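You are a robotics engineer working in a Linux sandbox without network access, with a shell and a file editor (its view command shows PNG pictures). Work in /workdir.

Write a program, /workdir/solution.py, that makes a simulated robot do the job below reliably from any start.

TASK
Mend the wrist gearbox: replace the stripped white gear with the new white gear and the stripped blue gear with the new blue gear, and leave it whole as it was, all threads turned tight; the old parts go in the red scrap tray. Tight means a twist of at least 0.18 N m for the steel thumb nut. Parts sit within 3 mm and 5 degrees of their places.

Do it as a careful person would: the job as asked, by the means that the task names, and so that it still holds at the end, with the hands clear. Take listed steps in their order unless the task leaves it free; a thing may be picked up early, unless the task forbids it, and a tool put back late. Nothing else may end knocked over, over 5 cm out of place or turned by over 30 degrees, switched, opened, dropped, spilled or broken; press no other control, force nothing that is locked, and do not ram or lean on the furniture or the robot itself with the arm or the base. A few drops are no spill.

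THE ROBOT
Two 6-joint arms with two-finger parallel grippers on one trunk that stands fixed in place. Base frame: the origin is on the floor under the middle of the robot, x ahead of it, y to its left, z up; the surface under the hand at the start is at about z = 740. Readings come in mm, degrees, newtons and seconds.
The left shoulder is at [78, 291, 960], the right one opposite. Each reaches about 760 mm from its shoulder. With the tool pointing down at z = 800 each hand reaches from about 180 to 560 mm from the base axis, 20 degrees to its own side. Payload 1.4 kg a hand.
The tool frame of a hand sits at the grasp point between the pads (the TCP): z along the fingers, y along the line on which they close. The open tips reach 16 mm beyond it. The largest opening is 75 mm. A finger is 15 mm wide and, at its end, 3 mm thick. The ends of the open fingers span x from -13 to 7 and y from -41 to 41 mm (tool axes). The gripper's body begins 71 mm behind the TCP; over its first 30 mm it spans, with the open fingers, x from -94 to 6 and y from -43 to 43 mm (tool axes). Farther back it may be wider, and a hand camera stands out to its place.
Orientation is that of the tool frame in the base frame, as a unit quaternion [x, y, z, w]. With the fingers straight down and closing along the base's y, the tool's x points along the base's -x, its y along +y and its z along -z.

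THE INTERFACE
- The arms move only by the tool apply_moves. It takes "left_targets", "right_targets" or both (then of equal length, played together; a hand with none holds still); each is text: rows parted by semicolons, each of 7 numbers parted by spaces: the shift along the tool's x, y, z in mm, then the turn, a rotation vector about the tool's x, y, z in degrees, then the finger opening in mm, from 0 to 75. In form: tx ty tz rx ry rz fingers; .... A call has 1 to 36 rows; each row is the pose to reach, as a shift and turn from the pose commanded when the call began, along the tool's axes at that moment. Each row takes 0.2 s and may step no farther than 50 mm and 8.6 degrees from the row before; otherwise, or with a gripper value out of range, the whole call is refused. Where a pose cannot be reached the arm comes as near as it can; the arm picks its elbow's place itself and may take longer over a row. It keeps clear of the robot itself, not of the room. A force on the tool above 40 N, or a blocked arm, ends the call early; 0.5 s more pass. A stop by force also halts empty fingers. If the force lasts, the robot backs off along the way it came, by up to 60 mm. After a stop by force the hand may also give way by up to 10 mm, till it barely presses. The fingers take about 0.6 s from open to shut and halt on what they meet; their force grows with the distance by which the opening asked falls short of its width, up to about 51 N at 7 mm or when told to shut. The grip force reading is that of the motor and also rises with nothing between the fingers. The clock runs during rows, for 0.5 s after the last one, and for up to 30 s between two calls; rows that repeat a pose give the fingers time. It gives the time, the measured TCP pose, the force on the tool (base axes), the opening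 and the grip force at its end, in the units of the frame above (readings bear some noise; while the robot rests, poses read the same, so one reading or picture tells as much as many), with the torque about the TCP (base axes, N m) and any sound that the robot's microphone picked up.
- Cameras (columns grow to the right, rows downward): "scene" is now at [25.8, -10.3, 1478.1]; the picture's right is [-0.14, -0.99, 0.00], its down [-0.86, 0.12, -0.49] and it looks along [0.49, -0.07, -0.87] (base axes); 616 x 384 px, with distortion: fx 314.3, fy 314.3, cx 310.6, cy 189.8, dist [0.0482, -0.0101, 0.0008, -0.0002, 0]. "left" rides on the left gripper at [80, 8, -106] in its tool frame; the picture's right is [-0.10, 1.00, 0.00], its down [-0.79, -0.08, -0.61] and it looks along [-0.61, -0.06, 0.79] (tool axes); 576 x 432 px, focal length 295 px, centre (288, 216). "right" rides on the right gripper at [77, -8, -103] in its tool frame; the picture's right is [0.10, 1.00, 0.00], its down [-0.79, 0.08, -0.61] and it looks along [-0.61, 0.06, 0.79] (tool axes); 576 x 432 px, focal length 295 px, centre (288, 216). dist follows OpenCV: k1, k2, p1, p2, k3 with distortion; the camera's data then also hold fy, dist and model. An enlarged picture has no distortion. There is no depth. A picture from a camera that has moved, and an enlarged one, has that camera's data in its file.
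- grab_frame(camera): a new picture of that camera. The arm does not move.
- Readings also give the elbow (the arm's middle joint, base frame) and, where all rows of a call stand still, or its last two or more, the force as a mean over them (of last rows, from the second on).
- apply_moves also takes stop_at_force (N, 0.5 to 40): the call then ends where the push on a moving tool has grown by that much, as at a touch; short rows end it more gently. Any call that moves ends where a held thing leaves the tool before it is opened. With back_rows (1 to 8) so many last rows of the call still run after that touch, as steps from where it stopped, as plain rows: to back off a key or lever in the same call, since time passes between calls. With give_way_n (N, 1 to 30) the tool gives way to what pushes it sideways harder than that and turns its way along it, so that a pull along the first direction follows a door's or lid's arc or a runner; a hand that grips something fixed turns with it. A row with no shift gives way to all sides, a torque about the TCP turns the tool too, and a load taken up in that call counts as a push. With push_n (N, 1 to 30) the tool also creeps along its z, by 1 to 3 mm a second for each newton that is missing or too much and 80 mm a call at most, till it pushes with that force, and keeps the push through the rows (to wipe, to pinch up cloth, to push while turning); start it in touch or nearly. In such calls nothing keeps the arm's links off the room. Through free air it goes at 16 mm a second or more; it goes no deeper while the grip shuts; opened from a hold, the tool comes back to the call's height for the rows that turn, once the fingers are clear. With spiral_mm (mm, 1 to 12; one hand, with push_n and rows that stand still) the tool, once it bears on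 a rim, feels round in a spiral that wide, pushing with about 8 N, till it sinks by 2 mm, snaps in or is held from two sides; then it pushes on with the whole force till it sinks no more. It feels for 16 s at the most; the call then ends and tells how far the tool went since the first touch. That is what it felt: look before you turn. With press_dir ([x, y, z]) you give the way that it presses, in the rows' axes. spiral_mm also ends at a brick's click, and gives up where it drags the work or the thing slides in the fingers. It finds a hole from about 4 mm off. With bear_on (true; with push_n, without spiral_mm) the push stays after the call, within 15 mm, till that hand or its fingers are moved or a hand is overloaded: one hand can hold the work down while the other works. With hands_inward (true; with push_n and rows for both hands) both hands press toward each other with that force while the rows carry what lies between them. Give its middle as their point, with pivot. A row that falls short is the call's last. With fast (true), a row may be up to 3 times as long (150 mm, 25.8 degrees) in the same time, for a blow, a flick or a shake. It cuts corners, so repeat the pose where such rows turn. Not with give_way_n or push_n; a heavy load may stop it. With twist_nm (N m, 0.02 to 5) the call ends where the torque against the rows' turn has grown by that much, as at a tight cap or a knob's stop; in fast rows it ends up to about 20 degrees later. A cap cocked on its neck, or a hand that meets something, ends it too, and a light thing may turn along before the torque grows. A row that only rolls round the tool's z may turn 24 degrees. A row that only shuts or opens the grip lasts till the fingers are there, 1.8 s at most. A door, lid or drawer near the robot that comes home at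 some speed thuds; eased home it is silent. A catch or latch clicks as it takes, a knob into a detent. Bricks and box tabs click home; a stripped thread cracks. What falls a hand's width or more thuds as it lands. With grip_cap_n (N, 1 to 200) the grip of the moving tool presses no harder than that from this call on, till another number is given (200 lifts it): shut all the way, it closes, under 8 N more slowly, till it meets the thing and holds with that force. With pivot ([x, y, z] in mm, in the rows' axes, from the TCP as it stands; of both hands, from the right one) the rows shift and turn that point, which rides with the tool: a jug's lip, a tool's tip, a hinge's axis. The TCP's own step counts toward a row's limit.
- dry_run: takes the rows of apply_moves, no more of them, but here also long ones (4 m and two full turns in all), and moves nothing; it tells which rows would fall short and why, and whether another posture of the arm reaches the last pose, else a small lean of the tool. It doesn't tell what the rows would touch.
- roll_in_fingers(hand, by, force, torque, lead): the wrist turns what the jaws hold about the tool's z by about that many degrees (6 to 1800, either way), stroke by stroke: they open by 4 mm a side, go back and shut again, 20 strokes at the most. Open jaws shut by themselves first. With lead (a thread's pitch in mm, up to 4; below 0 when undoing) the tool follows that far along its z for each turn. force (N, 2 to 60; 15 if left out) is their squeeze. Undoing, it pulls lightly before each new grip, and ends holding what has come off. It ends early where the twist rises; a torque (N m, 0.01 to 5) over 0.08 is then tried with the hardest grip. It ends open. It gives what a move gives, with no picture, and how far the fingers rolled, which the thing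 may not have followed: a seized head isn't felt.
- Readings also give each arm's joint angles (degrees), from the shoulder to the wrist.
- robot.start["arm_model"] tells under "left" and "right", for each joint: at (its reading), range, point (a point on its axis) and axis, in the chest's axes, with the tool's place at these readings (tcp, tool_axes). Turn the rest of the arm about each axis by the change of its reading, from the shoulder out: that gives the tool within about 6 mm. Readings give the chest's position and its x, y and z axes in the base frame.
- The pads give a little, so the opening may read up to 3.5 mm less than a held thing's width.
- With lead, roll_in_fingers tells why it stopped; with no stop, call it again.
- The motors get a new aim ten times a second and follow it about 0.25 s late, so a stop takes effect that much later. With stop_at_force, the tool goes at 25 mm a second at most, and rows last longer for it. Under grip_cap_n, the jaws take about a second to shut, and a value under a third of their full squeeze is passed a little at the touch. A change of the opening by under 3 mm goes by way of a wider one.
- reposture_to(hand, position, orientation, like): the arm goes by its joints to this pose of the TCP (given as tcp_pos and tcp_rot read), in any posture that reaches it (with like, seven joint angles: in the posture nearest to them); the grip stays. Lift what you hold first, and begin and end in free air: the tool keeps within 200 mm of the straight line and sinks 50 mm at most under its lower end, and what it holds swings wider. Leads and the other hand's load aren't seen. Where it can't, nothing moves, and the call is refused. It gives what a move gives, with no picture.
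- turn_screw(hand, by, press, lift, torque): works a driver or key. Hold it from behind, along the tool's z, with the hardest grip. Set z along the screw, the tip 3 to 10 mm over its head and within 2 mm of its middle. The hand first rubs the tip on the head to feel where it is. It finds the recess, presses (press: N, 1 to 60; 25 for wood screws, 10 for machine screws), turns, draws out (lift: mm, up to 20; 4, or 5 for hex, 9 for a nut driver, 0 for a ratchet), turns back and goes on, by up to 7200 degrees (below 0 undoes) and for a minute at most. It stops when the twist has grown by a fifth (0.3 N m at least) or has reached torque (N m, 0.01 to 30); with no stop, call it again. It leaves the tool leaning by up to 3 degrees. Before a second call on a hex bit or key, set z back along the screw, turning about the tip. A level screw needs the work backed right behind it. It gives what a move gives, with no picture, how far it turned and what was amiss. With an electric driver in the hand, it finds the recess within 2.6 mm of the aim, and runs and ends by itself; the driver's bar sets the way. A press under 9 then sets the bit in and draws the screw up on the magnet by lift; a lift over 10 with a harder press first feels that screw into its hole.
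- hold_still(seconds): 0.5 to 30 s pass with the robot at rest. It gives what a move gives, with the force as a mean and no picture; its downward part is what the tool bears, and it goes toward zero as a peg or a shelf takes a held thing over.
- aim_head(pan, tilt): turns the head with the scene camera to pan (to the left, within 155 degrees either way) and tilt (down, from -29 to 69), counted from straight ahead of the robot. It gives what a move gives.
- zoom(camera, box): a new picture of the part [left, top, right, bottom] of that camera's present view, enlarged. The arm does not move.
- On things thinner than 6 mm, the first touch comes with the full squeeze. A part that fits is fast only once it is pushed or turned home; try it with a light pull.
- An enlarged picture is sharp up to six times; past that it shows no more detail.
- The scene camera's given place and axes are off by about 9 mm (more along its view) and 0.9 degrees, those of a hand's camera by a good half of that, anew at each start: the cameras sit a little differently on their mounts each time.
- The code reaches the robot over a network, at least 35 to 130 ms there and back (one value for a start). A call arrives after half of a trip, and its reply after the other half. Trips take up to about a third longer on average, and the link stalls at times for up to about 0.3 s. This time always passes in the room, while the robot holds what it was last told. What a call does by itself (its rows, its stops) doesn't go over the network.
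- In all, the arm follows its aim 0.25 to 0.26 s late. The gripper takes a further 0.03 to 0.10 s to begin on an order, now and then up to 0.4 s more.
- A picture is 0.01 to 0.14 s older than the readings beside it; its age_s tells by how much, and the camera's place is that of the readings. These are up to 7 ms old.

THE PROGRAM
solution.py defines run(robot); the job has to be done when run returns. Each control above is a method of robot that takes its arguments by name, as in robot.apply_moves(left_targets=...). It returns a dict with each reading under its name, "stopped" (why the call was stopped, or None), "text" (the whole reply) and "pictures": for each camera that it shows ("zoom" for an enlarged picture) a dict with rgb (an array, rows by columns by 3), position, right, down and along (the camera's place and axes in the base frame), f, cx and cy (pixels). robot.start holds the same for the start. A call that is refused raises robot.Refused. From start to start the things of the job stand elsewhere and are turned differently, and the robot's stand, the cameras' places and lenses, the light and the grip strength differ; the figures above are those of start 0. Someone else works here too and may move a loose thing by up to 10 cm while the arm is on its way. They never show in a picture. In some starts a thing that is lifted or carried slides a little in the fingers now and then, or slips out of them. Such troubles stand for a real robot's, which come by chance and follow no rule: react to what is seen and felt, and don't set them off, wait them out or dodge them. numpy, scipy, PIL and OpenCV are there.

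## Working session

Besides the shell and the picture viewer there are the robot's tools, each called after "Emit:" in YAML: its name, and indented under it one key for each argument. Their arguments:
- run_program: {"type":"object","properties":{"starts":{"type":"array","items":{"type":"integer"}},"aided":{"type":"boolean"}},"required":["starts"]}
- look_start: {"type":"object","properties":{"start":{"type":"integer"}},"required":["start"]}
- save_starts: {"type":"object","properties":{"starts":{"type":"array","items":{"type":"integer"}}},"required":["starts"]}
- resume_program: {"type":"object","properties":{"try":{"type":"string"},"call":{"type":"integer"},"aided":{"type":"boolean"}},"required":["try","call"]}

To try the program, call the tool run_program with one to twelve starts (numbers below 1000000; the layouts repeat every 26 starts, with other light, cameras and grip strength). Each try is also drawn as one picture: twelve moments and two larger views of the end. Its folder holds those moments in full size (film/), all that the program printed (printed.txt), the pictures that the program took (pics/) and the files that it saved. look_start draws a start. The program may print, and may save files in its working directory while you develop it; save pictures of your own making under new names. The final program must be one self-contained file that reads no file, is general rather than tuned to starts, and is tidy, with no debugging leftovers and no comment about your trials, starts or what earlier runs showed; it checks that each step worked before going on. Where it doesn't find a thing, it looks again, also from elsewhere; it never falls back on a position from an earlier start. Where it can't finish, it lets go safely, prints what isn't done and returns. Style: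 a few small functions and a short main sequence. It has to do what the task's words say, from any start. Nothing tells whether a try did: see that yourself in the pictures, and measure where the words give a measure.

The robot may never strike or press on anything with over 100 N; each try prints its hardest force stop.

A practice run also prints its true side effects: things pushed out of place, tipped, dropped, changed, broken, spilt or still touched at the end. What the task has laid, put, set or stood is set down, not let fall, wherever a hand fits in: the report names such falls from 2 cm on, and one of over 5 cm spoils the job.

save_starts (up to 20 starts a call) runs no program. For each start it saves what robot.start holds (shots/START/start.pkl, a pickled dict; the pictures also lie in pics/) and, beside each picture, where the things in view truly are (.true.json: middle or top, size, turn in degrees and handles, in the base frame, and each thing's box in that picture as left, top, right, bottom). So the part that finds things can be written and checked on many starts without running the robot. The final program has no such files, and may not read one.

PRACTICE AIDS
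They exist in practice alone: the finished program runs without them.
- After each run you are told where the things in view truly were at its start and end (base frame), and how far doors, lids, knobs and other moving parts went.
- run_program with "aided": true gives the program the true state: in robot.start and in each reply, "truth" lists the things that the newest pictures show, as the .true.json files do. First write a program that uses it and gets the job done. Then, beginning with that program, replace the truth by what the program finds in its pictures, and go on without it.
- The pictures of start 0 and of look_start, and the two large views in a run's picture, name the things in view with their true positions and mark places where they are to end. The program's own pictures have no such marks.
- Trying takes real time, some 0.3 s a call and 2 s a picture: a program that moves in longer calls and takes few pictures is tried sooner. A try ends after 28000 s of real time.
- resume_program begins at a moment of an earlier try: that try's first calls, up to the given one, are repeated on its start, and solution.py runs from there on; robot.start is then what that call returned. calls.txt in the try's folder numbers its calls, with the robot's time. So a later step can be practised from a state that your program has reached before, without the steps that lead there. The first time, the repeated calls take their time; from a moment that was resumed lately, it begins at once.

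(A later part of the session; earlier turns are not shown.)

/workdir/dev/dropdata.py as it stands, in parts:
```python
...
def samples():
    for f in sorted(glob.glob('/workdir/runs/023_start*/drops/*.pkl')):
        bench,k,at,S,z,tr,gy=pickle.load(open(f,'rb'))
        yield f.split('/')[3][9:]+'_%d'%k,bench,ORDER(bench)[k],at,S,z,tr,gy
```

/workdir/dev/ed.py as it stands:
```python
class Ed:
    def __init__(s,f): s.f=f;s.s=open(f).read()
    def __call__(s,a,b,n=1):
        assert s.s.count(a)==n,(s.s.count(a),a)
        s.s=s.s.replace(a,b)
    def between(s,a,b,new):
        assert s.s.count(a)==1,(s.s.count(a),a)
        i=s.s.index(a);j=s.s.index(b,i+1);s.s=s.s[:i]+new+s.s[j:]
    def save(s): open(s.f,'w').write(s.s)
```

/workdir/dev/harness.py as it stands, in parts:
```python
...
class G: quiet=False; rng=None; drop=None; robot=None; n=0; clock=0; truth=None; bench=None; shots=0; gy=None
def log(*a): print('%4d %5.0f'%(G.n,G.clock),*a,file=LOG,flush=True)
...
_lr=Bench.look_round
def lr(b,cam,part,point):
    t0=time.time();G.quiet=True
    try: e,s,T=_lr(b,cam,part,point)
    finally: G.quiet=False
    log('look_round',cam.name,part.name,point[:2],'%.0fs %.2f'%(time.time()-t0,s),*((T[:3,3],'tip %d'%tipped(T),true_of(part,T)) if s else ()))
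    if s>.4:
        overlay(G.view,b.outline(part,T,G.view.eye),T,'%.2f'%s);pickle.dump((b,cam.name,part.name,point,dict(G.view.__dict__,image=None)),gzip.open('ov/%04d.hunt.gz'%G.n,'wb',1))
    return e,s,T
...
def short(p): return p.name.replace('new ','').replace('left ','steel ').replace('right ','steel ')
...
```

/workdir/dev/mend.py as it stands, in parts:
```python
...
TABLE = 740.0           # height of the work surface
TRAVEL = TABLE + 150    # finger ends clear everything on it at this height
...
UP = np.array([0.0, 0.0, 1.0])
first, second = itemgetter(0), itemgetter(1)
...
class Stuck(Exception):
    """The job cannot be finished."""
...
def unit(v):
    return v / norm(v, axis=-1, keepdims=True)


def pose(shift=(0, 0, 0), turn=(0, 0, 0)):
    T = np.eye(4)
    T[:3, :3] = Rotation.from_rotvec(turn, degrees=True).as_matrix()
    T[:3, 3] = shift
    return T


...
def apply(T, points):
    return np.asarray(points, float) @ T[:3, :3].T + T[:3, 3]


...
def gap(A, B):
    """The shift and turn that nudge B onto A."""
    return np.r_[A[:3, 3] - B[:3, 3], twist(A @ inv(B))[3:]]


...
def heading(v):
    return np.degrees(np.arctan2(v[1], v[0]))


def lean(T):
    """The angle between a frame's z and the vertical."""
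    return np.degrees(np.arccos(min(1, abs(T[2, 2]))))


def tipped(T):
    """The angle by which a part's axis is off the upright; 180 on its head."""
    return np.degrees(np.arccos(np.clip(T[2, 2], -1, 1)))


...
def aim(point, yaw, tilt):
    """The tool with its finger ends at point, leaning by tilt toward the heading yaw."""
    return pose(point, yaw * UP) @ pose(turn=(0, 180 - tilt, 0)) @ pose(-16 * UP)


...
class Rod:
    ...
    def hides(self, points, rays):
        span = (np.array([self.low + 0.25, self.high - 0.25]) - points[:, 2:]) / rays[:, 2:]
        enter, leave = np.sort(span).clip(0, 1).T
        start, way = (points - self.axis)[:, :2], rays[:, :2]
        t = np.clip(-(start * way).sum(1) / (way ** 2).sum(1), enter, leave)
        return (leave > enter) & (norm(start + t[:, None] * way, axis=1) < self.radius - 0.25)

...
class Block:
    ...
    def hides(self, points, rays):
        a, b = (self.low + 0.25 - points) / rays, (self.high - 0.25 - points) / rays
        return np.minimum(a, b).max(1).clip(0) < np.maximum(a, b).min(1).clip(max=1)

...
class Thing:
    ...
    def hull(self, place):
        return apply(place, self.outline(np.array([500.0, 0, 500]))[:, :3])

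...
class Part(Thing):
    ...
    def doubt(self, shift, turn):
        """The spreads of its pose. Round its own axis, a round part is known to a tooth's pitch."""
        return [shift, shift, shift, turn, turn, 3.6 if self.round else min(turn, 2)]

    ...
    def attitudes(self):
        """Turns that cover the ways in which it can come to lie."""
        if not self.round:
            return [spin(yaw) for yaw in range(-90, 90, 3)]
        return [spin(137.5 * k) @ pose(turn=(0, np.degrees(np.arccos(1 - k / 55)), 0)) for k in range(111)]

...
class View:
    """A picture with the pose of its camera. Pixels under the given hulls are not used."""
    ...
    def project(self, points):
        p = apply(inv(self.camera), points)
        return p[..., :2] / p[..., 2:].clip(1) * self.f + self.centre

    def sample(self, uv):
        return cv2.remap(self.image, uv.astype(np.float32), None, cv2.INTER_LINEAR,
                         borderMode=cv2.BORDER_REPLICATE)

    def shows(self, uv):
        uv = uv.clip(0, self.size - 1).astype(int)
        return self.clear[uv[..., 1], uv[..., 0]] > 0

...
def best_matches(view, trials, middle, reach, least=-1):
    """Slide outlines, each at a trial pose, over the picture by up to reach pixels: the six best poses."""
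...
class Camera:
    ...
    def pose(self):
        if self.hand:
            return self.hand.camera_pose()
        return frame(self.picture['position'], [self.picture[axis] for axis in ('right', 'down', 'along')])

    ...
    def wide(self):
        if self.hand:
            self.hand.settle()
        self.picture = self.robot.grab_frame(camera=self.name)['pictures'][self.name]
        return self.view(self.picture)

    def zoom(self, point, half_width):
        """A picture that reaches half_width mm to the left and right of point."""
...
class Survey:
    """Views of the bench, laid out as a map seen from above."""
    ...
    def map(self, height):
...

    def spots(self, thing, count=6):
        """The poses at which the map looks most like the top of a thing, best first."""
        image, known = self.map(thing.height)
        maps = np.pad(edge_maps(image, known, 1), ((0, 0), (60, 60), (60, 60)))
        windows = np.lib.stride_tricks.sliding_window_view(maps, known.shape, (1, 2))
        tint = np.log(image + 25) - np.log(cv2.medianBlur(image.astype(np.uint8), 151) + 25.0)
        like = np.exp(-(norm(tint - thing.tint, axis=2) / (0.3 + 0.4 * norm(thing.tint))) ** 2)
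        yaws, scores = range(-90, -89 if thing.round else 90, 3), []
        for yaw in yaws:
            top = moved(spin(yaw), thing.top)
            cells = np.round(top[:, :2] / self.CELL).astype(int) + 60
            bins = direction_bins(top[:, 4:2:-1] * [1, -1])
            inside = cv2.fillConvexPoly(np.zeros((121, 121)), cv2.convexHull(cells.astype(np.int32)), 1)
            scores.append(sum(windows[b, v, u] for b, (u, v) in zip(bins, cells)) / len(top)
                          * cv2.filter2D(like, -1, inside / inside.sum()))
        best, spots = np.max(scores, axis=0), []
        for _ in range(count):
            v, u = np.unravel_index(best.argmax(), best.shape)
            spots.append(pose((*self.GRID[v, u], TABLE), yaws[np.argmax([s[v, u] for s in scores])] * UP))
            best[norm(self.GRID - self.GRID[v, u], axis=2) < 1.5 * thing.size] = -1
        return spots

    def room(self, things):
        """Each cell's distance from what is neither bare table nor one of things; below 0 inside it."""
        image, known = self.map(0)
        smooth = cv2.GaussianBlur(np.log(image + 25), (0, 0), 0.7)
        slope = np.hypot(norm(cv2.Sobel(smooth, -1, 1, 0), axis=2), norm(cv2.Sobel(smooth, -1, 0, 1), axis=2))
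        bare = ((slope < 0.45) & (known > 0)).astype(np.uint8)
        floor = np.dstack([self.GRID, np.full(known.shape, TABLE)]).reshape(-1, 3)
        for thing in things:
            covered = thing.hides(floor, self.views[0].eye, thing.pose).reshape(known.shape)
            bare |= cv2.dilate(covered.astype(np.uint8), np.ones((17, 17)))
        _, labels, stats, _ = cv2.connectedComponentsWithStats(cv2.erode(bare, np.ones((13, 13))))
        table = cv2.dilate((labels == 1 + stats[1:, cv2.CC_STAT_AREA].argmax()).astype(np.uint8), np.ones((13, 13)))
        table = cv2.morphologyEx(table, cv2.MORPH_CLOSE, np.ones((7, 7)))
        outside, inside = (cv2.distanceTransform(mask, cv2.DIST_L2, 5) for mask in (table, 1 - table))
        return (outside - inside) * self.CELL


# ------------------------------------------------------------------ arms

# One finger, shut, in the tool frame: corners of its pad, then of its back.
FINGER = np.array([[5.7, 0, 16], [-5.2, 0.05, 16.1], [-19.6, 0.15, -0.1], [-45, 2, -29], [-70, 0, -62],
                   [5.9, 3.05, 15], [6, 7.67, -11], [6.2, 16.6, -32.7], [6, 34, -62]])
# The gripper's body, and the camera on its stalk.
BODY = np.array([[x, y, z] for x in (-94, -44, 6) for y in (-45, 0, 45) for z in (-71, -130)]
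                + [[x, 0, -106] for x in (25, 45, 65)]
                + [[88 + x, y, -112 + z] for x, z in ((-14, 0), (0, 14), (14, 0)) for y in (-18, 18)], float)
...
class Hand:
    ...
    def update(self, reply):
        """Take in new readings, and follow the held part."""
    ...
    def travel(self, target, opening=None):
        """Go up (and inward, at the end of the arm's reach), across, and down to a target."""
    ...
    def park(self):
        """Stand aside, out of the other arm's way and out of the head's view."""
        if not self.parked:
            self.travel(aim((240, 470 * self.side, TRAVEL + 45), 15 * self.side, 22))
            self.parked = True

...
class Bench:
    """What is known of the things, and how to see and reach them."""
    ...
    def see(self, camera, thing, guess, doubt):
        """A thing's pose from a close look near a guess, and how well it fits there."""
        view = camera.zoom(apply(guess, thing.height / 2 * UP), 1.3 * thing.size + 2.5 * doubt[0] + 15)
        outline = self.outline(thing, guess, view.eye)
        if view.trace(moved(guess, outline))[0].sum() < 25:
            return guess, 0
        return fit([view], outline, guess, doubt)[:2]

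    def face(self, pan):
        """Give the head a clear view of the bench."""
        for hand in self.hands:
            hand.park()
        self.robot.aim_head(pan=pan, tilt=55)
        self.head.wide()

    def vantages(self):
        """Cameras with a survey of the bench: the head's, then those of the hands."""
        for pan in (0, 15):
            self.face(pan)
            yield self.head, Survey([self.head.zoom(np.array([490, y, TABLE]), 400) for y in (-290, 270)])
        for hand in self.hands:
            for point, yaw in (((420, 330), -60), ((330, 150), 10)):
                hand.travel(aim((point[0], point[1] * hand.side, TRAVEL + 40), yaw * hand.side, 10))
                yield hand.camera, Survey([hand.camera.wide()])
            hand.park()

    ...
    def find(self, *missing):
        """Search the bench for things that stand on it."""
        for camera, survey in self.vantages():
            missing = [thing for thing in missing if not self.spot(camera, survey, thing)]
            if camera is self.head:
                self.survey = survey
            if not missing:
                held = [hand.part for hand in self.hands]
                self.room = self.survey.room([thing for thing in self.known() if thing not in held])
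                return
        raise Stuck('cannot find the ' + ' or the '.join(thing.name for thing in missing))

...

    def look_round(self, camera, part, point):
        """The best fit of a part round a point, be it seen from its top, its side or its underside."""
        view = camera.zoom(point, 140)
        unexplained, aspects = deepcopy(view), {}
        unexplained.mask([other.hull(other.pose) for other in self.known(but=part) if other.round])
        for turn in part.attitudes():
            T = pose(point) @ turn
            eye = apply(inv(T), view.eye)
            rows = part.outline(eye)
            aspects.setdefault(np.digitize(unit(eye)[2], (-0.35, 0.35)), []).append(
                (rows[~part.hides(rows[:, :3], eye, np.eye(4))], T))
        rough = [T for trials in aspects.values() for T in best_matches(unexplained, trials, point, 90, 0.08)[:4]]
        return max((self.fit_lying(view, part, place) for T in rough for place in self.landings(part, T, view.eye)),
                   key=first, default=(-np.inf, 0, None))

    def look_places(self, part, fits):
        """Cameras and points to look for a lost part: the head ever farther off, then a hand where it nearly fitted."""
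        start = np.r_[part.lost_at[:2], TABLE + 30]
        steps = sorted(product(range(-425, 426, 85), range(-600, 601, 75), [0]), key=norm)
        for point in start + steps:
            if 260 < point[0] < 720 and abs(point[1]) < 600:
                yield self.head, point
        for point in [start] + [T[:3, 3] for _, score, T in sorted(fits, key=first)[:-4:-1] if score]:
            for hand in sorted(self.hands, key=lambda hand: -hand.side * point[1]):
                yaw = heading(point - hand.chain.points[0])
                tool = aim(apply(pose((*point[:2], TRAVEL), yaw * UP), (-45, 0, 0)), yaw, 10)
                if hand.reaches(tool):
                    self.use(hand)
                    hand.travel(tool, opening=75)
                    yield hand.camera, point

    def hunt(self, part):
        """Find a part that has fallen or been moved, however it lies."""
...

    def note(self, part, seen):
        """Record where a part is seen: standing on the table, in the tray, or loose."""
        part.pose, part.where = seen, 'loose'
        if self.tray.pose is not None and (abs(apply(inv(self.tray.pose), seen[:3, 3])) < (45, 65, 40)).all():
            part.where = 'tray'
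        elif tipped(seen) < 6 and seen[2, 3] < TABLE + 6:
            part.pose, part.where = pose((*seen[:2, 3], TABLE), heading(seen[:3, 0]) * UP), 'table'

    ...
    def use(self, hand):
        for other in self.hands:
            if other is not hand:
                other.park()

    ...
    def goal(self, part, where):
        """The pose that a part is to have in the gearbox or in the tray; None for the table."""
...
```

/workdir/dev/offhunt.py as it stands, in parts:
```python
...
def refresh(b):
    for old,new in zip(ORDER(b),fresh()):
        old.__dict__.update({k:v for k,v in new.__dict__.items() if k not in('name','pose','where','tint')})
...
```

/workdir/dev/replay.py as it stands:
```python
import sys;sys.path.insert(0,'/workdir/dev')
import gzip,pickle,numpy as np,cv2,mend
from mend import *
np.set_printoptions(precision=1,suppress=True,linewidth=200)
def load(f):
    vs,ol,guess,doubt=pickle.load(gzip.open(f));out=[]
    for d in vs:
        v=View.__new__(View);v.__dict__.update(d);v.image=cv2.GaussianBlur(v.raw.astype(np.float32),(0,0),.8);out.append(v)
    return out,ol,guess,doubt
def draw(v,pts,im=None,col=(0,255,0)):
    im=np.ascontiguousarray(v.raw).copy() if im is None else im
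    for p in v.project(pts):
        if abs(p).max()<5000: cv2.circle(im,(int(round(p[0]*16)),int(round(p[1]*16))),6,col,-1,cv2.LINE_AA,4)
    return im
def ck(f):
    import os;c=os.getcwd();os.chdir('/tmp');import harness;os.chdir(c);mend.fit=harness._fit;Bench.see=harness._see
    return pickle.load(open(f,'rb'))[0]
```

View /tmp/a.png

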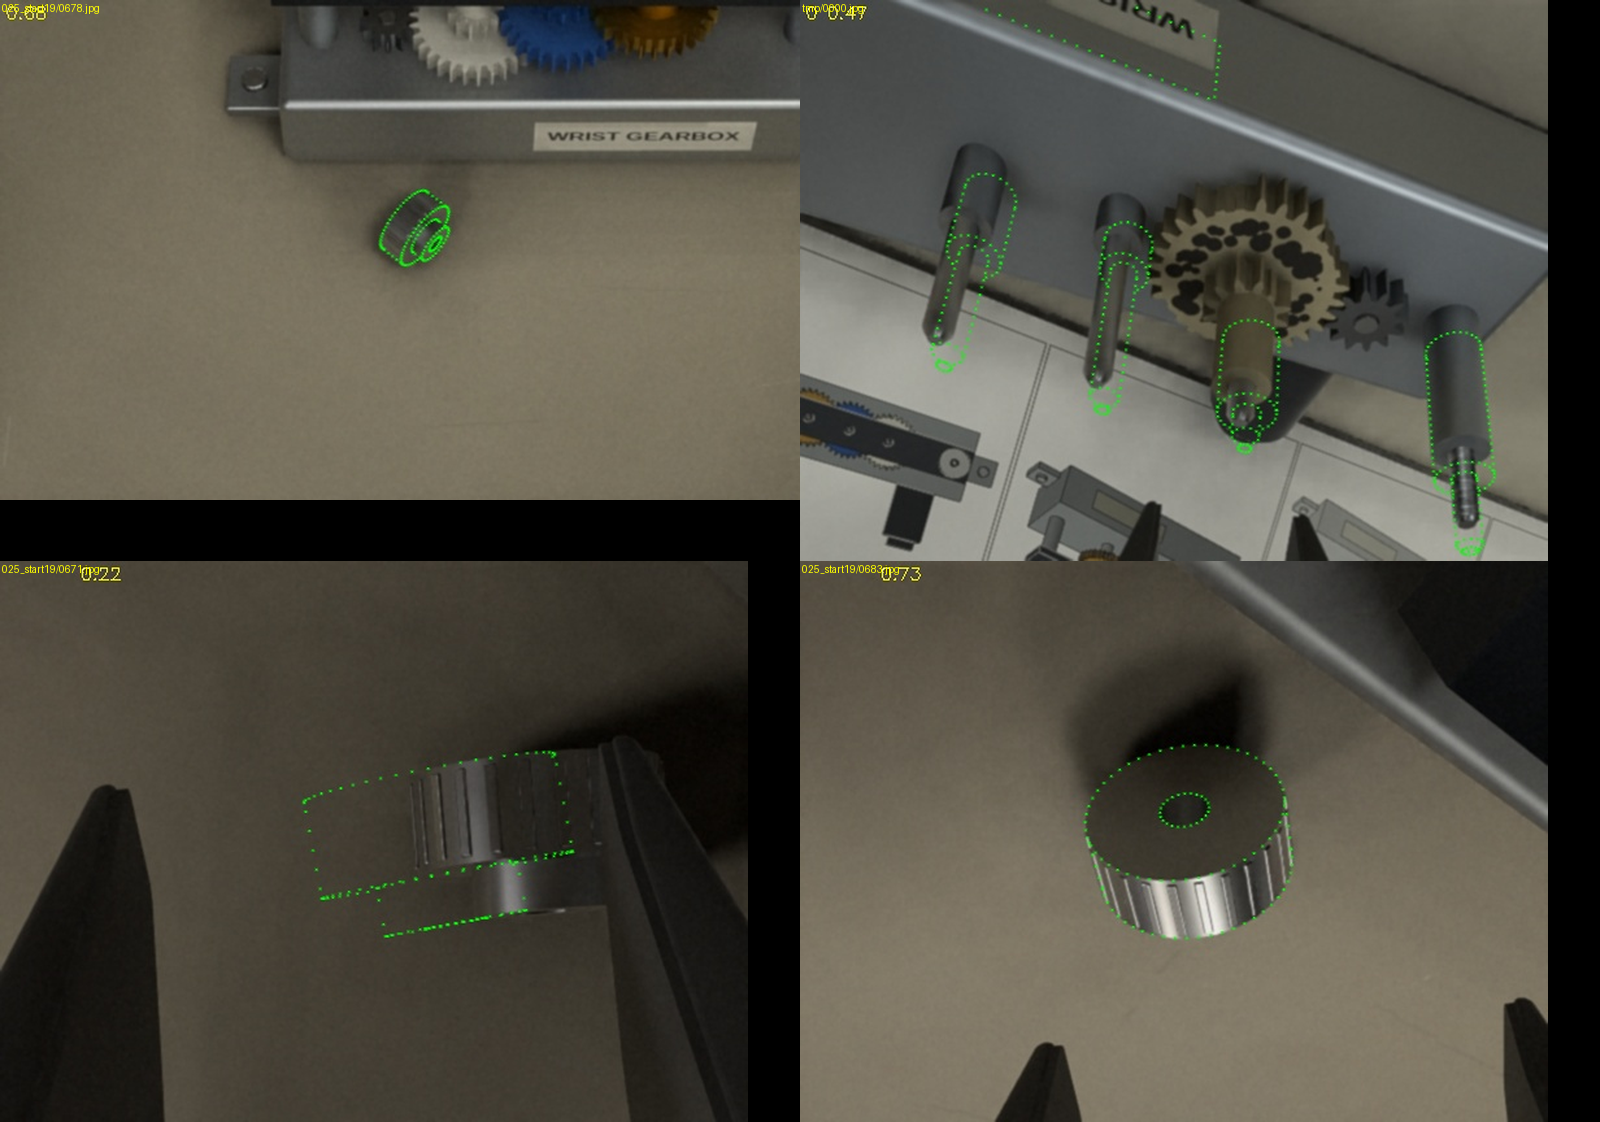

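```bash
cd /workdir && cat dev/dropdata.py; cat > /tmp/ch.py <<'E'
import sys,glob,gzip,pickle,os;sys.path.insert(0,'/workdir/dev');os.chdir('/tmp')
import harness,mend
from mend import *
out=[]
for f in ['025_start19/ov/0678','025_start19/ov/0585','025_start19/ov/0651','025_start13/ov/0163','025_start12/ov/0348','025_start19/ov/0619']:
    b,cam,name,point,vd=pickle.load(gzip.open('/workdir/runs/'+f+'.hunt.gz'))
    view=View.__new__(View);view.__dict__.update(vd);view.image=cv2.GaussianBlur(view.raw.astype(np.float32),(0,0),.8)
    v,u=np.indices(view.clear.shape)
    points=apply(view.camera,900*np.dstack([(np.dstack([u,v])-view.centre)/view.f,np.ones(u.shape)]))
    image,known=np.zeros(points.shape,np.float32),np.zeros(points.shape[:2],np.uint8)
    for s in b.survey.views:
        uv=s.project(points);fresh=s.shows(uv)&(known==0);image[fresh],known[fresh]=s.sample(uv)[fresh],1
    d=np.log(cv2.GaussianBlur(view.image,(0,0),2.7)+25)-np.log(image+25);d-=np.median(d,(0,1))
    d=norm(cv2.GaussianBlur(d,(0,0),2),axis=2)
    im=np.hstack([view.raw[...,::-1],cv2.applyColorMap((d/.4*255).clip(0,255).astype(np.uint8),cv2.COLORMAP_JET)]);out.append(im)
cv2.imwrite('/tmp/a.png',cv2.resize(np.hstack([np.vstack(out[:3]),np.vstack(out[3:])]),None,fx=.7,fy=.7,interpolation=cv2.INTER_AREA))
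E
python3 /tmp/ch.py
```

```text
import sys,os,glob,pickle
sys.path.insert(0,'/workdir/dev');os.chdir('/tmp')
import harness
from harness import *
os.chdir('/workdir')
ORDER=lambda b:[b.nuts[0],b.nuts[1],b.bar,b.brass,b.old_blue,b.old_white,b.new_white,b.new_blue]
def samples():
    for f in sorted(glob.glob('/workdir/runs/023_start*/drops/*.pkl')):
        bench,k,at,S,z,tr,gy=pickle.load(open(f,'rb'))
        yield f.split('/')[3][9:]+'_%d'%k,bench,ORDER(bench)[k],at,S,z,tr,gy
```

View /tmp/a.png

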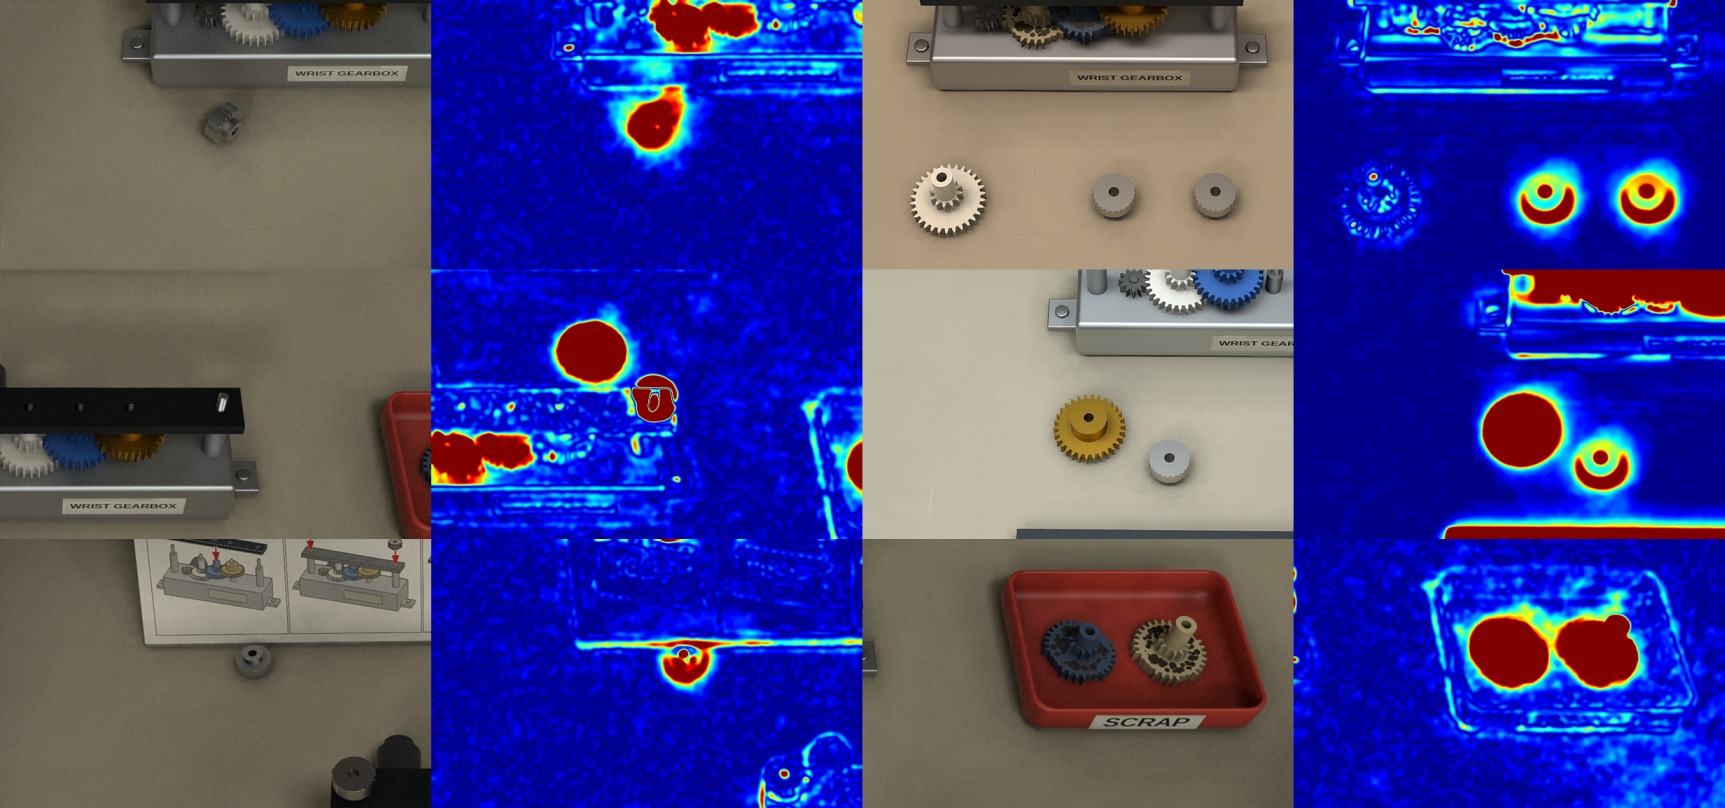

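```bash
cd /workdir && PYTHONPATH=dev python3 - <<'E'
from ed import Ed
rep=Ed('dev/mend.py')
rep('''        best, spots = np.max(scores, axis=0), []
        for _ in range(count):
            v, u = np.unravel_index(best.argmax(), best.shape)
            spots.append(pose((*self.GRID[v, u], TABLE), yaws[np.argmax([s[v, u] for s in scores])] * UP))
            best[norm(self.GRID - self.GRID[v, u], axis=2) < 1.5 * thing.size] = -1
        return spots
''','''        return [pose((*self.GRID[cell], TABLE), yaws[np.argmax([score[cell] for score in scores])] * UP)
                for cell in islice(self.peaks(np.max(scores, axis=0), 1.5 * thing.size), 6)]
''')
rep("    def spots(self, thing, count=6):",'''    def peaks(self, layer, apart):
        """The cells of a layer's peaks, the highest first."""
        while layer.max() > 0:
            cell = np.unravel_index(layer.argmax(), layer.shape)
            yield cell
            layer = layer * (norm(self.GRID - self.GRID[cell], axis=2) > apart)

    def slope(self, image):
        smooth = cv2.GaussianBlur(np.log(image + 25), (0, 0), 0.7)
        return np.hypot(norm(cv2.Sobel(smooth, -1, 1, 0), axis=2), norm(cv2.Sobel(smooth, -1, 0, 1), axis=2))

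    def covered(self, things, margin):
        """The cells of the table that things hide, and those within a margin of them."""
        floor = np.dstack([self.GRID, np.full(self.GRID.shape[:2], TABLE)]).reshape(-1, 3)
        hidden = np.any([thing.hides(floor, self.views[0].eye, thing.pose) for thing in things], axis=0)
        return cv2.dilate(hidden.reshape(self.GRID.shape[:2]).astype(np.uint8), np.ones((margin + 1,) * 2))

    def spots(self, thing):''')
rep.between('''        smooth = cv2.GaussianBlur(np.log(image + 25), (0, 0), 0.7)
        slope = np.hypot''','''        _, labels, stats, _''','''        bare = (self.slope(image) < 0.45) & known | self.covered(things, 16)
''')
rep('''        return (outside - inside) * self.CELL
''','''        return (outside - inside) * self.CELL

    def news(self, earlier, things, size):
        """Points in line with what has turned up since an earlier survey, but for things; the plainest first."""
        (image, known), (before, known_before) = self.map(0), earlier.map(0)
        change = cv2.GaussianBlur(np.log(image + 25) - np.log(before + 25), (0, 0), 1)
        change = norm(change - np.median(change[known > 0], axis=0), axis=2) - 0.3 * self.slope(before)
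        fresh = (change > 0.1) & known & known_before & ~self.covered(things, 4)
        edges = cv2.GaussianBlur(fresh * (self.slope(image) - 0.2).clip(0, 0.6), (0, 0), 0.6 * size / self.CELL)
        return [np.r_[self.GRID[cell], TABLE] for cell in islice(self.peaks(edges - 0.01, 2 * size), 8)]
''')
rep('''    def face(self, pan):
        """Give the head a clear view of the bench."""
        for hand in self.hands:
            hand.park()
        self.robot.aim_head(pan=pan, tilt=55)
        self.head.wide()
''','''    def overlook(self, pan=0):
        """Survey the bench with the head, with the arms out of the way."""
        for hand in self.hands:
            hand.park()
        self.robot.aim_head(pan=pan, tilt=55)
        self.head.wide()
        return Survey([self.head.zoom(np.array([490, y, TABLE]), 400) for y in (-290, 270)])
''')
rep('''            self.face(pan)
            yield self.head, Survey([self.head.zoom(np.array([490, y, TABLE]), 400) for y in (-290, 270)])
''','''            yield self.head, self.overlook(pan)
''')
rep('''            if camera is self.head:
                self.survey = survey
            if not missing:
                held = [hand.part for hand in self.hands]
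''','''            if not missing:
                self.survey = survey if camera is self.head and not looks else self.overlook()
                held = [hand.part for hand in self.hands]
''')
rep("        for camera, survey in self.vantages():","        for looks, (camera, survey) in enumerate(self.vantages()):")
rep("survey if camera is self.head and not looks else self.overlook()","self.overlook() if looks else survey")
rep('''    def look_round(self, camera, part, point):
        """The best fit of a part round a point, be it seen from its top, its side or its underside."""''',
'''    def look_round(self, camera, part, point, reach):
        """The best fit of a part within reach pixels of a point, be it seen from above, its side or below."""''')
rep("best_matches(unexplained, trials, point, 90, 0.08)[:4]]","best_matches(unexplained, trials, point, reach, 0.08)[:4]]")
rep.between("    def look_places(self, part, fits):","    def note(",'''    def look_places(self, part, survey):
        """Cameras, points and reaches to look for a lost part: where it was lost, and where something is new."""
        news = survey.news(self.survey, [other for other in self.parts if other.pose is not None], part.size)
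        start = np.r_[part.lost_at[:2], TABLE + 15]
        for point in news:
            yield self.head, point + 20 * unit(self.head.pose()[:3, 3] - point), 40 + part.size / 2
        yield self.head, start, 90
        behind = [apply(self.box.pose, (60, y, 0)) for y in (-70, 0, 70)]
        for point, side in product([start, *news, *behind], (1, -1)):
            hand = max(self.hands, key=lambda hand: side * hand.side * point[1])
            yaw = heading(point - hand.chain.points[0])
            tools = [aim(apply(pose((*point[:2], TRAVEL), yaw * UP), (-2.5 * tilt - 20, 0, 0)), yaw, tilt)
                     for tilt in (5, 15, 25, 35)]
            for tool in islice(filter(hand.reaches, tools), 1):
                self.use(hand)
                hand.travel(tool, opening=75)
                yield hand.camera, point, 90

    def hunt(self, part):
        """Find a part that has fallen or been moved, however it lies."""
        survey, seat = self.overlook(), self.goal(part, 'gearbox')
        seen, score = self.see(self.head, part, seat, part.doubt(2, 1.5))
        ray = unit(gap(seat, self.head.pose())[:3])
        if score > 0.42 and lean(seen) < 4 and norm(np.cross(gap(seen, seat)[:3], ray)) < 2.5:
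            part.pose, part.where = seat, 'gearbox'
            return
        for camera, point, reach in self.look_places(part, survey):
            found = self.look_round(camera, part, point, reach)
            if found[1] > 0.45:
                centre = part.hull(found[2]).mean(0)
                found = max(found, self.look_round(camera, part, centre, 15), key=first)
            if found[1] > 0.53:
                return self.note(part, found[2])
        raise Stuck(f'cannot find the {part.name}')

''')
rep.save()
rep=Ed('dev/harness.py')
rep("def lr(b,cam,part,point):","def lr(b,cam,part,point,reach):")
rep("_lr(b,cam,part,point)","_lr(b,cam,part,point,reach)")
rep.save()
E
cat > dev/offhunt3.py <<'E'
"""Change detection and fits on the recorded drops."""
import sys;sys.path.insert(0,'/workdir/dev')
from dropdata import *
from builtins import print
import replay,copy
from offhunt import refresh
mend.fit=harness._fit;Bench.see=harness._see;os.chdir('/tmp')
for i,(n,b,p,at,S,z,tr,gy) in enumerate(samples()):
    if i%2!=int(sys.argv[1]): continue
    refresh(b);G.truth,G.gy,G.bench=tr,gy,b
    class C: zoom=lambda *a:copy.deepcopy(z)
    if n=='18_2': p=b.nuts[1]
    if n=='11_1': b.new_white.pose=None
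    name=short(p);p.pose=None
    S=S if isinstance(S,Survey) else Survey(S)
    news=S.news(b.survey,[o for o in b.parts if o.pose is not None],p.size)
    for t in tr:
        if t['name']!=name or 'centre' not in t: continue
        c=apply(b.box.pose,np.array(t['centre'])-(490,gy,740))
        if any(norm(o.pose[:3,3]-c)<12 for o in b.known(but=p)): continue
        d=[norm(z.project(q)-z.project(c)) for q in news]
        k=int(np.argmin(d)) if d else -1
        print(n,p.name,'true',c,'tilt',t['tilt'],'news',len(news),'rank',k,'px %.0f'%d[k] if d else '',end=' ')
        if d and z.shows(z.project(c)+[[0,25],[0,-25],[25,0],[-25,0]]).all() and len(sys.argv)>2:
            t0=time.time();f=harness._lr(b,C(),p,news[k]+20*unit(z.eye-news[k]),40+p.size/2);s0=f[1]
            if f[1]>.45: f=max(f,harness._lr(b,C(),p,p.hull(f[2]).mean(0),15),key=first)
            if f[2] is not None:
                top=max([p.height]+[r.high for r in p.rods]);print('%.0fs %.2f %.2f tip %d'%(time.time()-t0,s0,f[1],tipped(f[2])),apply(f[2],top/2*UP)-c,end='')
        print(flush=True)
E
(OMP_NUM_THREADS=1 python3 dev/offhunt3.py 0 1 > /tmp/o0 2>&1 & OMP_NUM_THREADS=1 python3 dev/offhunt3.py 1 1 >/tmp/o1 2>&1; wait); sort /tmp/o0 /tmp/o1 | cut -c1-200
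```

```text
                                                     ~~~~~~~~~~~~^^^^^^^^^^^
                      ~~~~~~~~~~~~~~^^^^^^^^^^^^^^^^^^^^^
    fresh = (change > 0.1) & known & known_before & ~self.covered(things, 4)
    news=S.news(b.survey,[o for o in b.parts if o.pose is not None],p.size)
    return cv2.dilate(hidden.reshape(self.GRID.shape[:2]).astype(np.uint8), np.ones((margin + 1,) * 2))
  File "/workdir/dev/mend.py", line 499, in covered
  File "/workdir/dev/mend.py", line 534, in news
  File "/workdir/dev/offhunt3.py", line 16, in <module>
10_0 left thumb nut true [111.   -9.3 147. ] tilt 0 news 1 rank 0 px 1397 
10_1 right thumb nut true [111.   -9.3 147. ] tilt 0 news 8 rank 3 px 979 
10_1 right thumb nut true [434.9 -84.6 747. ] tilt 0 news 8 rank 3 px 647 
10_2 bearing bar true [408.  -31.6 744. ] tilt 0 news 3 rank 0 px 30 4s 0.91 0.91 tip 1 [-0.2  0.1  0.3]
10_3 brass gear true [486.9 -75.7 809. ] tilt 0 news 8 rank 0 px 22 4s 0.56 0.56 tip 0 [-0.3  0.7  0.3]
10_4 stripped blue gear true [ 428.9 -116.6  754. ] tilt 129 news 8 rank 1 px 30 12s 0.58 0.58 tip 129 [-0.9 -0.   0.2]
10_5 stripped white gear true [407.9 -75.6 771. ] tilt 11 news 8 rank 0 px 30 20s 0.71 0.71 tip 10 [ 3.7 -0.8 -8. ]
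10_6 new white gear true [575.2 243.2 759. ] tilt 0 news 8 rank 7 px 448 
11_0 left thumb nut true [393.9 270.9 747. ] tilt 180 news 8 rank 0 px 9 
11_1 right thumb nut true [369.   54.4 747. ] tilt 180 news 8 rank 5 px 21 23s 0.61 0.61 tip 178 [1.3 0.1 0.9]
11_1 right thumb nut true [393.9 270.9 747. ] tilt 180 news 8 rank 0 px 8 
11_2 bearing bar true [413.7  14.2 744. ] tilt 0 news 4 rank 0 px 26 4s 0.90 0.90 tip 0 [0.7 0.2 0.4]
11_3 brass gear true [479.3  35.4 809. ] tilt 0 news 8 rank 0 px 26 6s 0.60 0.60 tip 1 [ 5.6  0.5 -8.5]
11_4 stripped blue gear true [386.8   8.7 754. ] tilt 125 news 8 rank 5 px 61 1s 0.15 0.15 tip 112 [ -2.9 -36.3   3.5]
11_5 stripped white gear true [551.6  19.8 755. ] tilt 119 news 8 rank 3 px 63 6s 0.47 0.48 tip 134 [-65.4 -19.9  22.2]
18_0 left thumb nut true [423.3 -54.  747. ] tilt 0 news 8 rank 0 px 19 24s 0.67 0.67 tip 6 [ 0.4 -0.3  1.3]
18_1 right thumb nut true [ 495.7 -224.7  841. ] tilt 0 news 8 rank 2 px 24 29s 0.83 0.83 tip 0 [-5.7  1.3  5.6]
18_1 right thumb nut true [423.3 -54.  747. ] tilt 0 news 8 rank 0 px 18 
18_2 right thumb nut true [ 341.5 -147.3  753. ] tilt 90 news 8 rank 0 px 13 25s 0.48 0.48 tip 94 [-2.7  3.5  0.2]
18_2 right thumb nut true [424.3 -54.  747. ] tilt 0 news 8 rank 1 px 28 20s 0.68 0.68 tip 3 [ 0.7 -0.3  1. ]
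18_3 brass gear true [294.  -85.8 750. ] tilt 180 news 8 rank 1 px 29 
18_7 new blue gear true [590.7 199.4 755. ] tilt 0 news 8 rank 0 px 13 9s 0.75 0.75 tip 0 [ 2.4  0.4 -0.2]
8_0 left thumb nut true [483.9  -1.1 843. ] tilt 25 news 1 rank 0 px 32 19s 0.73 0.82 tip 27 [-3.1 -0.   3.8]
8_1 right thumb nut true [ 433.7 -161.7  747. ] tilt 180 news 8 rank 5 px 563 
8_1 right thumb nut true [483.9  -1.1 843. ] tilt 25 news 8 rank 5 px 922 
8_2 bearing bar true [427.8  11.3 744. ] tilt 0 news 2 rank 0 px 25 4s 0.88 0.88 tip 1 [-0.8  0.5  0.6]
8_3 brass gear true [ 487.2 -118.1  809. ] tilt 0 news 8 rank 1 px 24 6s 0.57 0.57 tip 0 [-0.5 -0.2 -0.1]
8_4 stripped blue gear true [ 408.2 -121.9  754. ] tilt 125 news 8 rank 3 px 62 14s 0.58 0.58 tip 124 [-0.5  0.8  0. ]
8_5 stripped white gear true [ 149.6 -244.8   19. ] tilt 0 news 8 rank 3 px 616 
Traceback (most recent call last):
ValueError: cannot reshape array of size 1 into shape (620,310)
```

```bash
cd /workdir && cat > /tmp/t.py <<'E'
import sys,glob,gzip,pickle,time,copy,re;sys.path.insert(0,'/workdir/dev')
import os;os.chdir('/tmp')
import harness,mend
from mend import *
from builtins import print
mend.fit=harness._fit;Bench.see=harness._see
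b,cam,name,point,vd=pickle.load(gzip.open('/workdir/runs/025_start19/ov/0678.hunt.gz'))
v=View.__new__(View);v.__dict__.update(vd);v.image=cv2.GaussianBlur(v.raw.astype(np.float32),(0,0),.8)
class C: zoom=lambda *a:copy.deepcopy(v)
p=next(p for p in b.parts if p.name==name)
L=[];_fl=Bench.fit_lying;Bench.fit_lying=lambda *a:L.append((tipped(a[-1]),*_fl(*a))) or L[-1][1:]
for d in ((0,0),(8,5),(-6,7),(3,-9)):
    L.clear();t0=time.time();e,s,T=harness._lr(b,C(),p,np.array([420+d[0],8+d[1],755.]),int(sys.argv[1]))
    print(sys.argv[1],'%.0fs %.2f'%(time.time()-t0,s),T[:3,3],'tip %d'%tipped(T),' '.join('%d>%d:%.2f'%(a,tipped(T),s) for a,e,s,T in L),flush=True)
E
(OMP_NUM_THREADS=1 python3 /tmp/t.py 40 > /tmp/o0 2>&1 & OMP_NUM_THREADS=1 python3 /tmp/t.py 62 >/tmp/o1 2>&1; wait); cat /tmp/o0 /tmp/o1 | cut -c1-400
```

```text
40 14s 0.68 [417.2  13.1 753. ] tip 89 22>23:0.37 39>38:0.32 30>29:0.31 26>26:0.39 104>107:0.38 74>69:0.34 92>89:0.68 98>103:0.32 125>120:0.34 154>153:0.38 161>156:0.39 121>119:0.32
40 12s 0.45 [418.9  13.9 751.6] tip 77 21>22:0.36 38>37:0.32 29>32:0.33 26>26:0.38 112>107:0.36 104>107:0.37 74>69:0.37 79>77:0.45 125>120:0.35 153>151:0.38 161>156:0.38 122>119:0.32
40 11s 0.68 [417.2  13.1 753. ] tip 89 22>23:0.35 39>42:0.37 29>33:0.32 44>46:0.34 105>107:0.37 112>101:0.39 73>69:0.36 93>89:0.68 124>121:0.34 121>124:0.29 153>151:0.38 161>156:0.38
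40 10s 0.67 [417.2  13.1 753. ] tip 89 46>50:0.32 52>57:0.32 67>55:0.21 44>38:0.19 70>72:0.50 92>89:0.67 78>72:0.47 129>130:0.37 106>89:0.67 115>110:0.41 121>125:0.30 144>143:0.32
62 13s 0.68 [417.2  13.1 753. ] tip 89 22>23:0.37 39>38:0.32 30>29:0.31 26>26:0.39 104>107:0.38 112>101:0.38 74>69:0.34 92>89:0.68 125>120:0.34 154>153:0.38 161>156:0.39 121>119:0.32
62 13s 0.38 [424.2  18.7 743.2] tip 26 21>22:0.36 38>37:0.32 29>32:0.33 26>26:0.38 112>107:0.36 89>89:0.18 89>87:0.24 104>107:0.37 74>69:0.37 125>120:0.35 153>151:0.38 161>156:0.38 122>119:0.32
62 12s 0.68 [417.2  13.1 753. ] tip 89 22>23:0.35 39>42:0.37 29>33:0.32 44>46:0.34 105>107:0.37 112>101:0.39 73>69:0.36 93>89:0.68 124>121:0.34 121>124:0.29 153>151:0.38 161>156:0.38
62 14s 0.46 [417.4  27.2 749.9] tip 66 22>22:0.36 39>38:0.32 30>25:0.33 9>6:0.38 113>101:0.38 104>107:0.38 74>66:0.46 90>93:0.46 162>156:0.38 121>119:0.32 126>121:0.34 154>155:0.37
```

```bash
cd /workdir && sed -i 's|np.arccos(1 - k / 55)), 0)) for k in range(111)\]|np.arccos(1 - k / 200)), 0)) for k in range(401)]|' dev/mend.py && (OMP_NUM_THREADS=1 python3 /tmp/t.py 40 > /tmp/o0 2>&1 & OMP_NUM_THREADS=1 python3 /tmp/t.py 62 >/tmp/o1 2>&1; wait); cat /tmp/o0 /tmp/o1 | cut -c1-400; sed -i 's|40+p.size/2|55+p.size/2|; s|    news=S.news(b.survey,\[o for o in b.parts if o.pose is not None\],p.size)|    if not [o for o in b.parts if o.pose is not None]: continue\n&|' dev/offhunt3.py; sed -i 's|40 + part.size / 2|55 + part.size / 2|' dev/mend.py;  (OMP_NUM_THREADS=1 python3 dev/offhunt3.py 0 1 > /tmp/o0 2>&1 & OMP_NUM_THREADS=1 python3 dev/offhunt3.py 1 1 >/tmp/o1 2>&1; wait); sort /tmp/o0 /tmp/o1 | grep tip | cut -c1-200
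```

```text
40 11s 0.68 [417.2  13.1 753. ] tip 89 29>26:0.37 38>36:0.35 23>23:0.35 20>18:0.29 109>107:0.39 84>89:0.68 74>71:0.38 80>70:0.31 161>156:0.38 118>116:0.29 167>163:0.38 123>124:0.34
40 13s 0.67 [417.2  13.1 753. ] tip 89 28>25:0.37 23>23:0.37 16>19:0.34 26>25:0.30 80>70:0.31 109>107:0.39 112>101:0.39 74>89:0.67 160>156:0.37 167>166:0.33 162>156:0.38 157>155:0.35
40 11s 0.67 [417.2  13.1 753. ] tip 89 29>27:0.35 20>18:0.32 38>36:0.35 24>23:0.32 74>89:0.67 113>107:0.36 79>70:0.30 109>105:0.34 118>108:0.34 161>156:0.38 125>119:0.31 167>163:0.38
40 8s 0.68 [417.2  13.1 753. ] tip 89 46>49:0.35 41>44:0.29 56>65:0.36 54>58:0.37 84>89:0.68 109>107:0.38 90>89:0.67 74>89:0.68 94>89:0.68 110>101:0.45 99>89:0.68 103>89:0.67
62 12s 0.68 [417.2  13.1 753. ] tip 89 29>26:0.37 38>36:0.35 23>23:0.35 20>18:0.29 109>107:0.39 84>89:0.68 109>106:0.33 74>71:0.38 161>156:0.38 118>116:0.29 167>163:0.38 123>124:0.34
62 12s 0.39 [429.8  33.6 755.3] tip 101 28>25:0.37 23>23:0.37 16>19:0.34 26>25:0.30 80>70:0.31 91>89:0.10 91>87:0.25 109>107:0.39 112>101:0.39 160>156:0.37 167>166:0.33 162>156:0.38 157>155:0.35
62 11s 0.67 [417.2  13.1 753. ] tip 89 29>27:0.35 20>18:0.32 38>36:0.35 24>23:0.32 74>89:0.67 113>107:0.36 79>70:0.30 109>105:0.34 118>108:0.34 161>156:0.38 125>119:0.31 167>163:0.38
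62 11s 0.68 [417.2  13.1 753. ] tip 89 23>23:0.34 29>25:0.37 40>39:0.32 20>19:0.29 74>71:0.37 80>70:0.31 84>89:0.68 109>107:0.39 119>114:0.30 168>163:0.39 171>169:0.35 162>156:0.38
10_2 bearing bar true [408.  -31.6 744. ] tilt 0 news 3 rank 0 px 30 4s 0.91 0.91 tip 1 [-0.2  0.1  0.3]
10_3 brass gear true [486.9 -75.7 809. ] tilt 0 news 8 rank 0 px 22 9s 0.57 0.57 tip 0 [-0.2  0.6  0.1]
10_4 stripped blue gear true [ 428.9 -116.6  754. ] tilt 129 news 8 rank 1 px 30 19s 0.58 0.58 tip 129 [-0.9 -0.   0.2]
10_5 stripped white gear true [407.9 -75.6 771. ] tilt 11 news 8 rank 0 px 30 24s 0.71 0.71 tip 10 [ 3.7 -0.7 -8. ]
11_1 right thumb nut true [369.   54.4 747. ] tilt 180 news 8 rank 5 px 21 22s 0.61 0.61 tip 178 [1.3 0.  0.9]
11_2 bearing bar true [413.7  14.2 744. ] tilt 0 news 4 rank 0 px 26 4s 0.90 0.90 tip 0 [0.7 0.2 0.4]
11_3 brass gear true [479.3  35.4 809. ] tilt 0 news 8 rank 0 px 26 15s 0.60 0.60 tip 1 [ 5.6  0.5 -8.5]
11_4 stripped blue gear true [386.8   8.7 754. ] tilt 125 news 8 rank 5 px 61 9s 0.59 0.59 tip 125 [ 1.   0.3 -0.2]
11_5 stripped white gear true [551.6  19.8 755. ] tilt 119 news 8 rank 3 px 63 10s 0.47 0.47 tip 135 [-66.7 -19.9  24. ]
18_0 left thumb nut true [423.3 -54.  747. ] tilt 0 news 8 rank 0 px 19 21s 0.67 0.67 tip 6 [ 0.4 -0.3  1.3]
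18_1 right thumb nut true [ 495.7 -224.7  841. ] tilt 0 news 8 rank 2 px 24 30s 0.83 0.84 tip 0 [-5.7  1.4  5.6]
18_2 right thumb nut true [ 341.5 -147.3  753. ] tilt 90 news 8 rank 0 px 13 26s 0.48 0.48 tip 94 [-3.8  4.2  0.2]
18_2 right thumb nut true [424.3 -54.  747. ] tilt 0 news 8 rank 1 px 28 22s 0.66 0.68 tip 3 [ 0.7 -0.4  1. ]
18_7 new blue gear true [590.7 199.4 755. ] tilt 0 news 8 rank 0 px 13 12s 0.75 0.75 tip 0 [ 2.4  0.4 -0.2]
8_0 left thumb nut true [483.9  -1.1 843. ] tilt 25 news 1 rank 0 px 32 12s 0.45 0.45 tip 153 [-0.9 -1.5  2.6]
8_2 bearing bar true [427.8  11.3 744. ] tilt 0 news 2 rank 0 px 25 3s 0.88 0.88 tip 1 [-0.8  0.5  0.6]
8_3 brass gear true [ 487.2 -118.1  809. ] tilt 0 news 8 rank 1 px 24 13s 0.57 0.57 tip 0 [-0.5 -0.2 -0.1]
8_4 stripped blue gear true [ 408.2 -121.9  754. ] tilt 125 news 8 rank 3 px 62 16s 0.58 0.58 tip 124 [-0.5  0.8  0.1]
```

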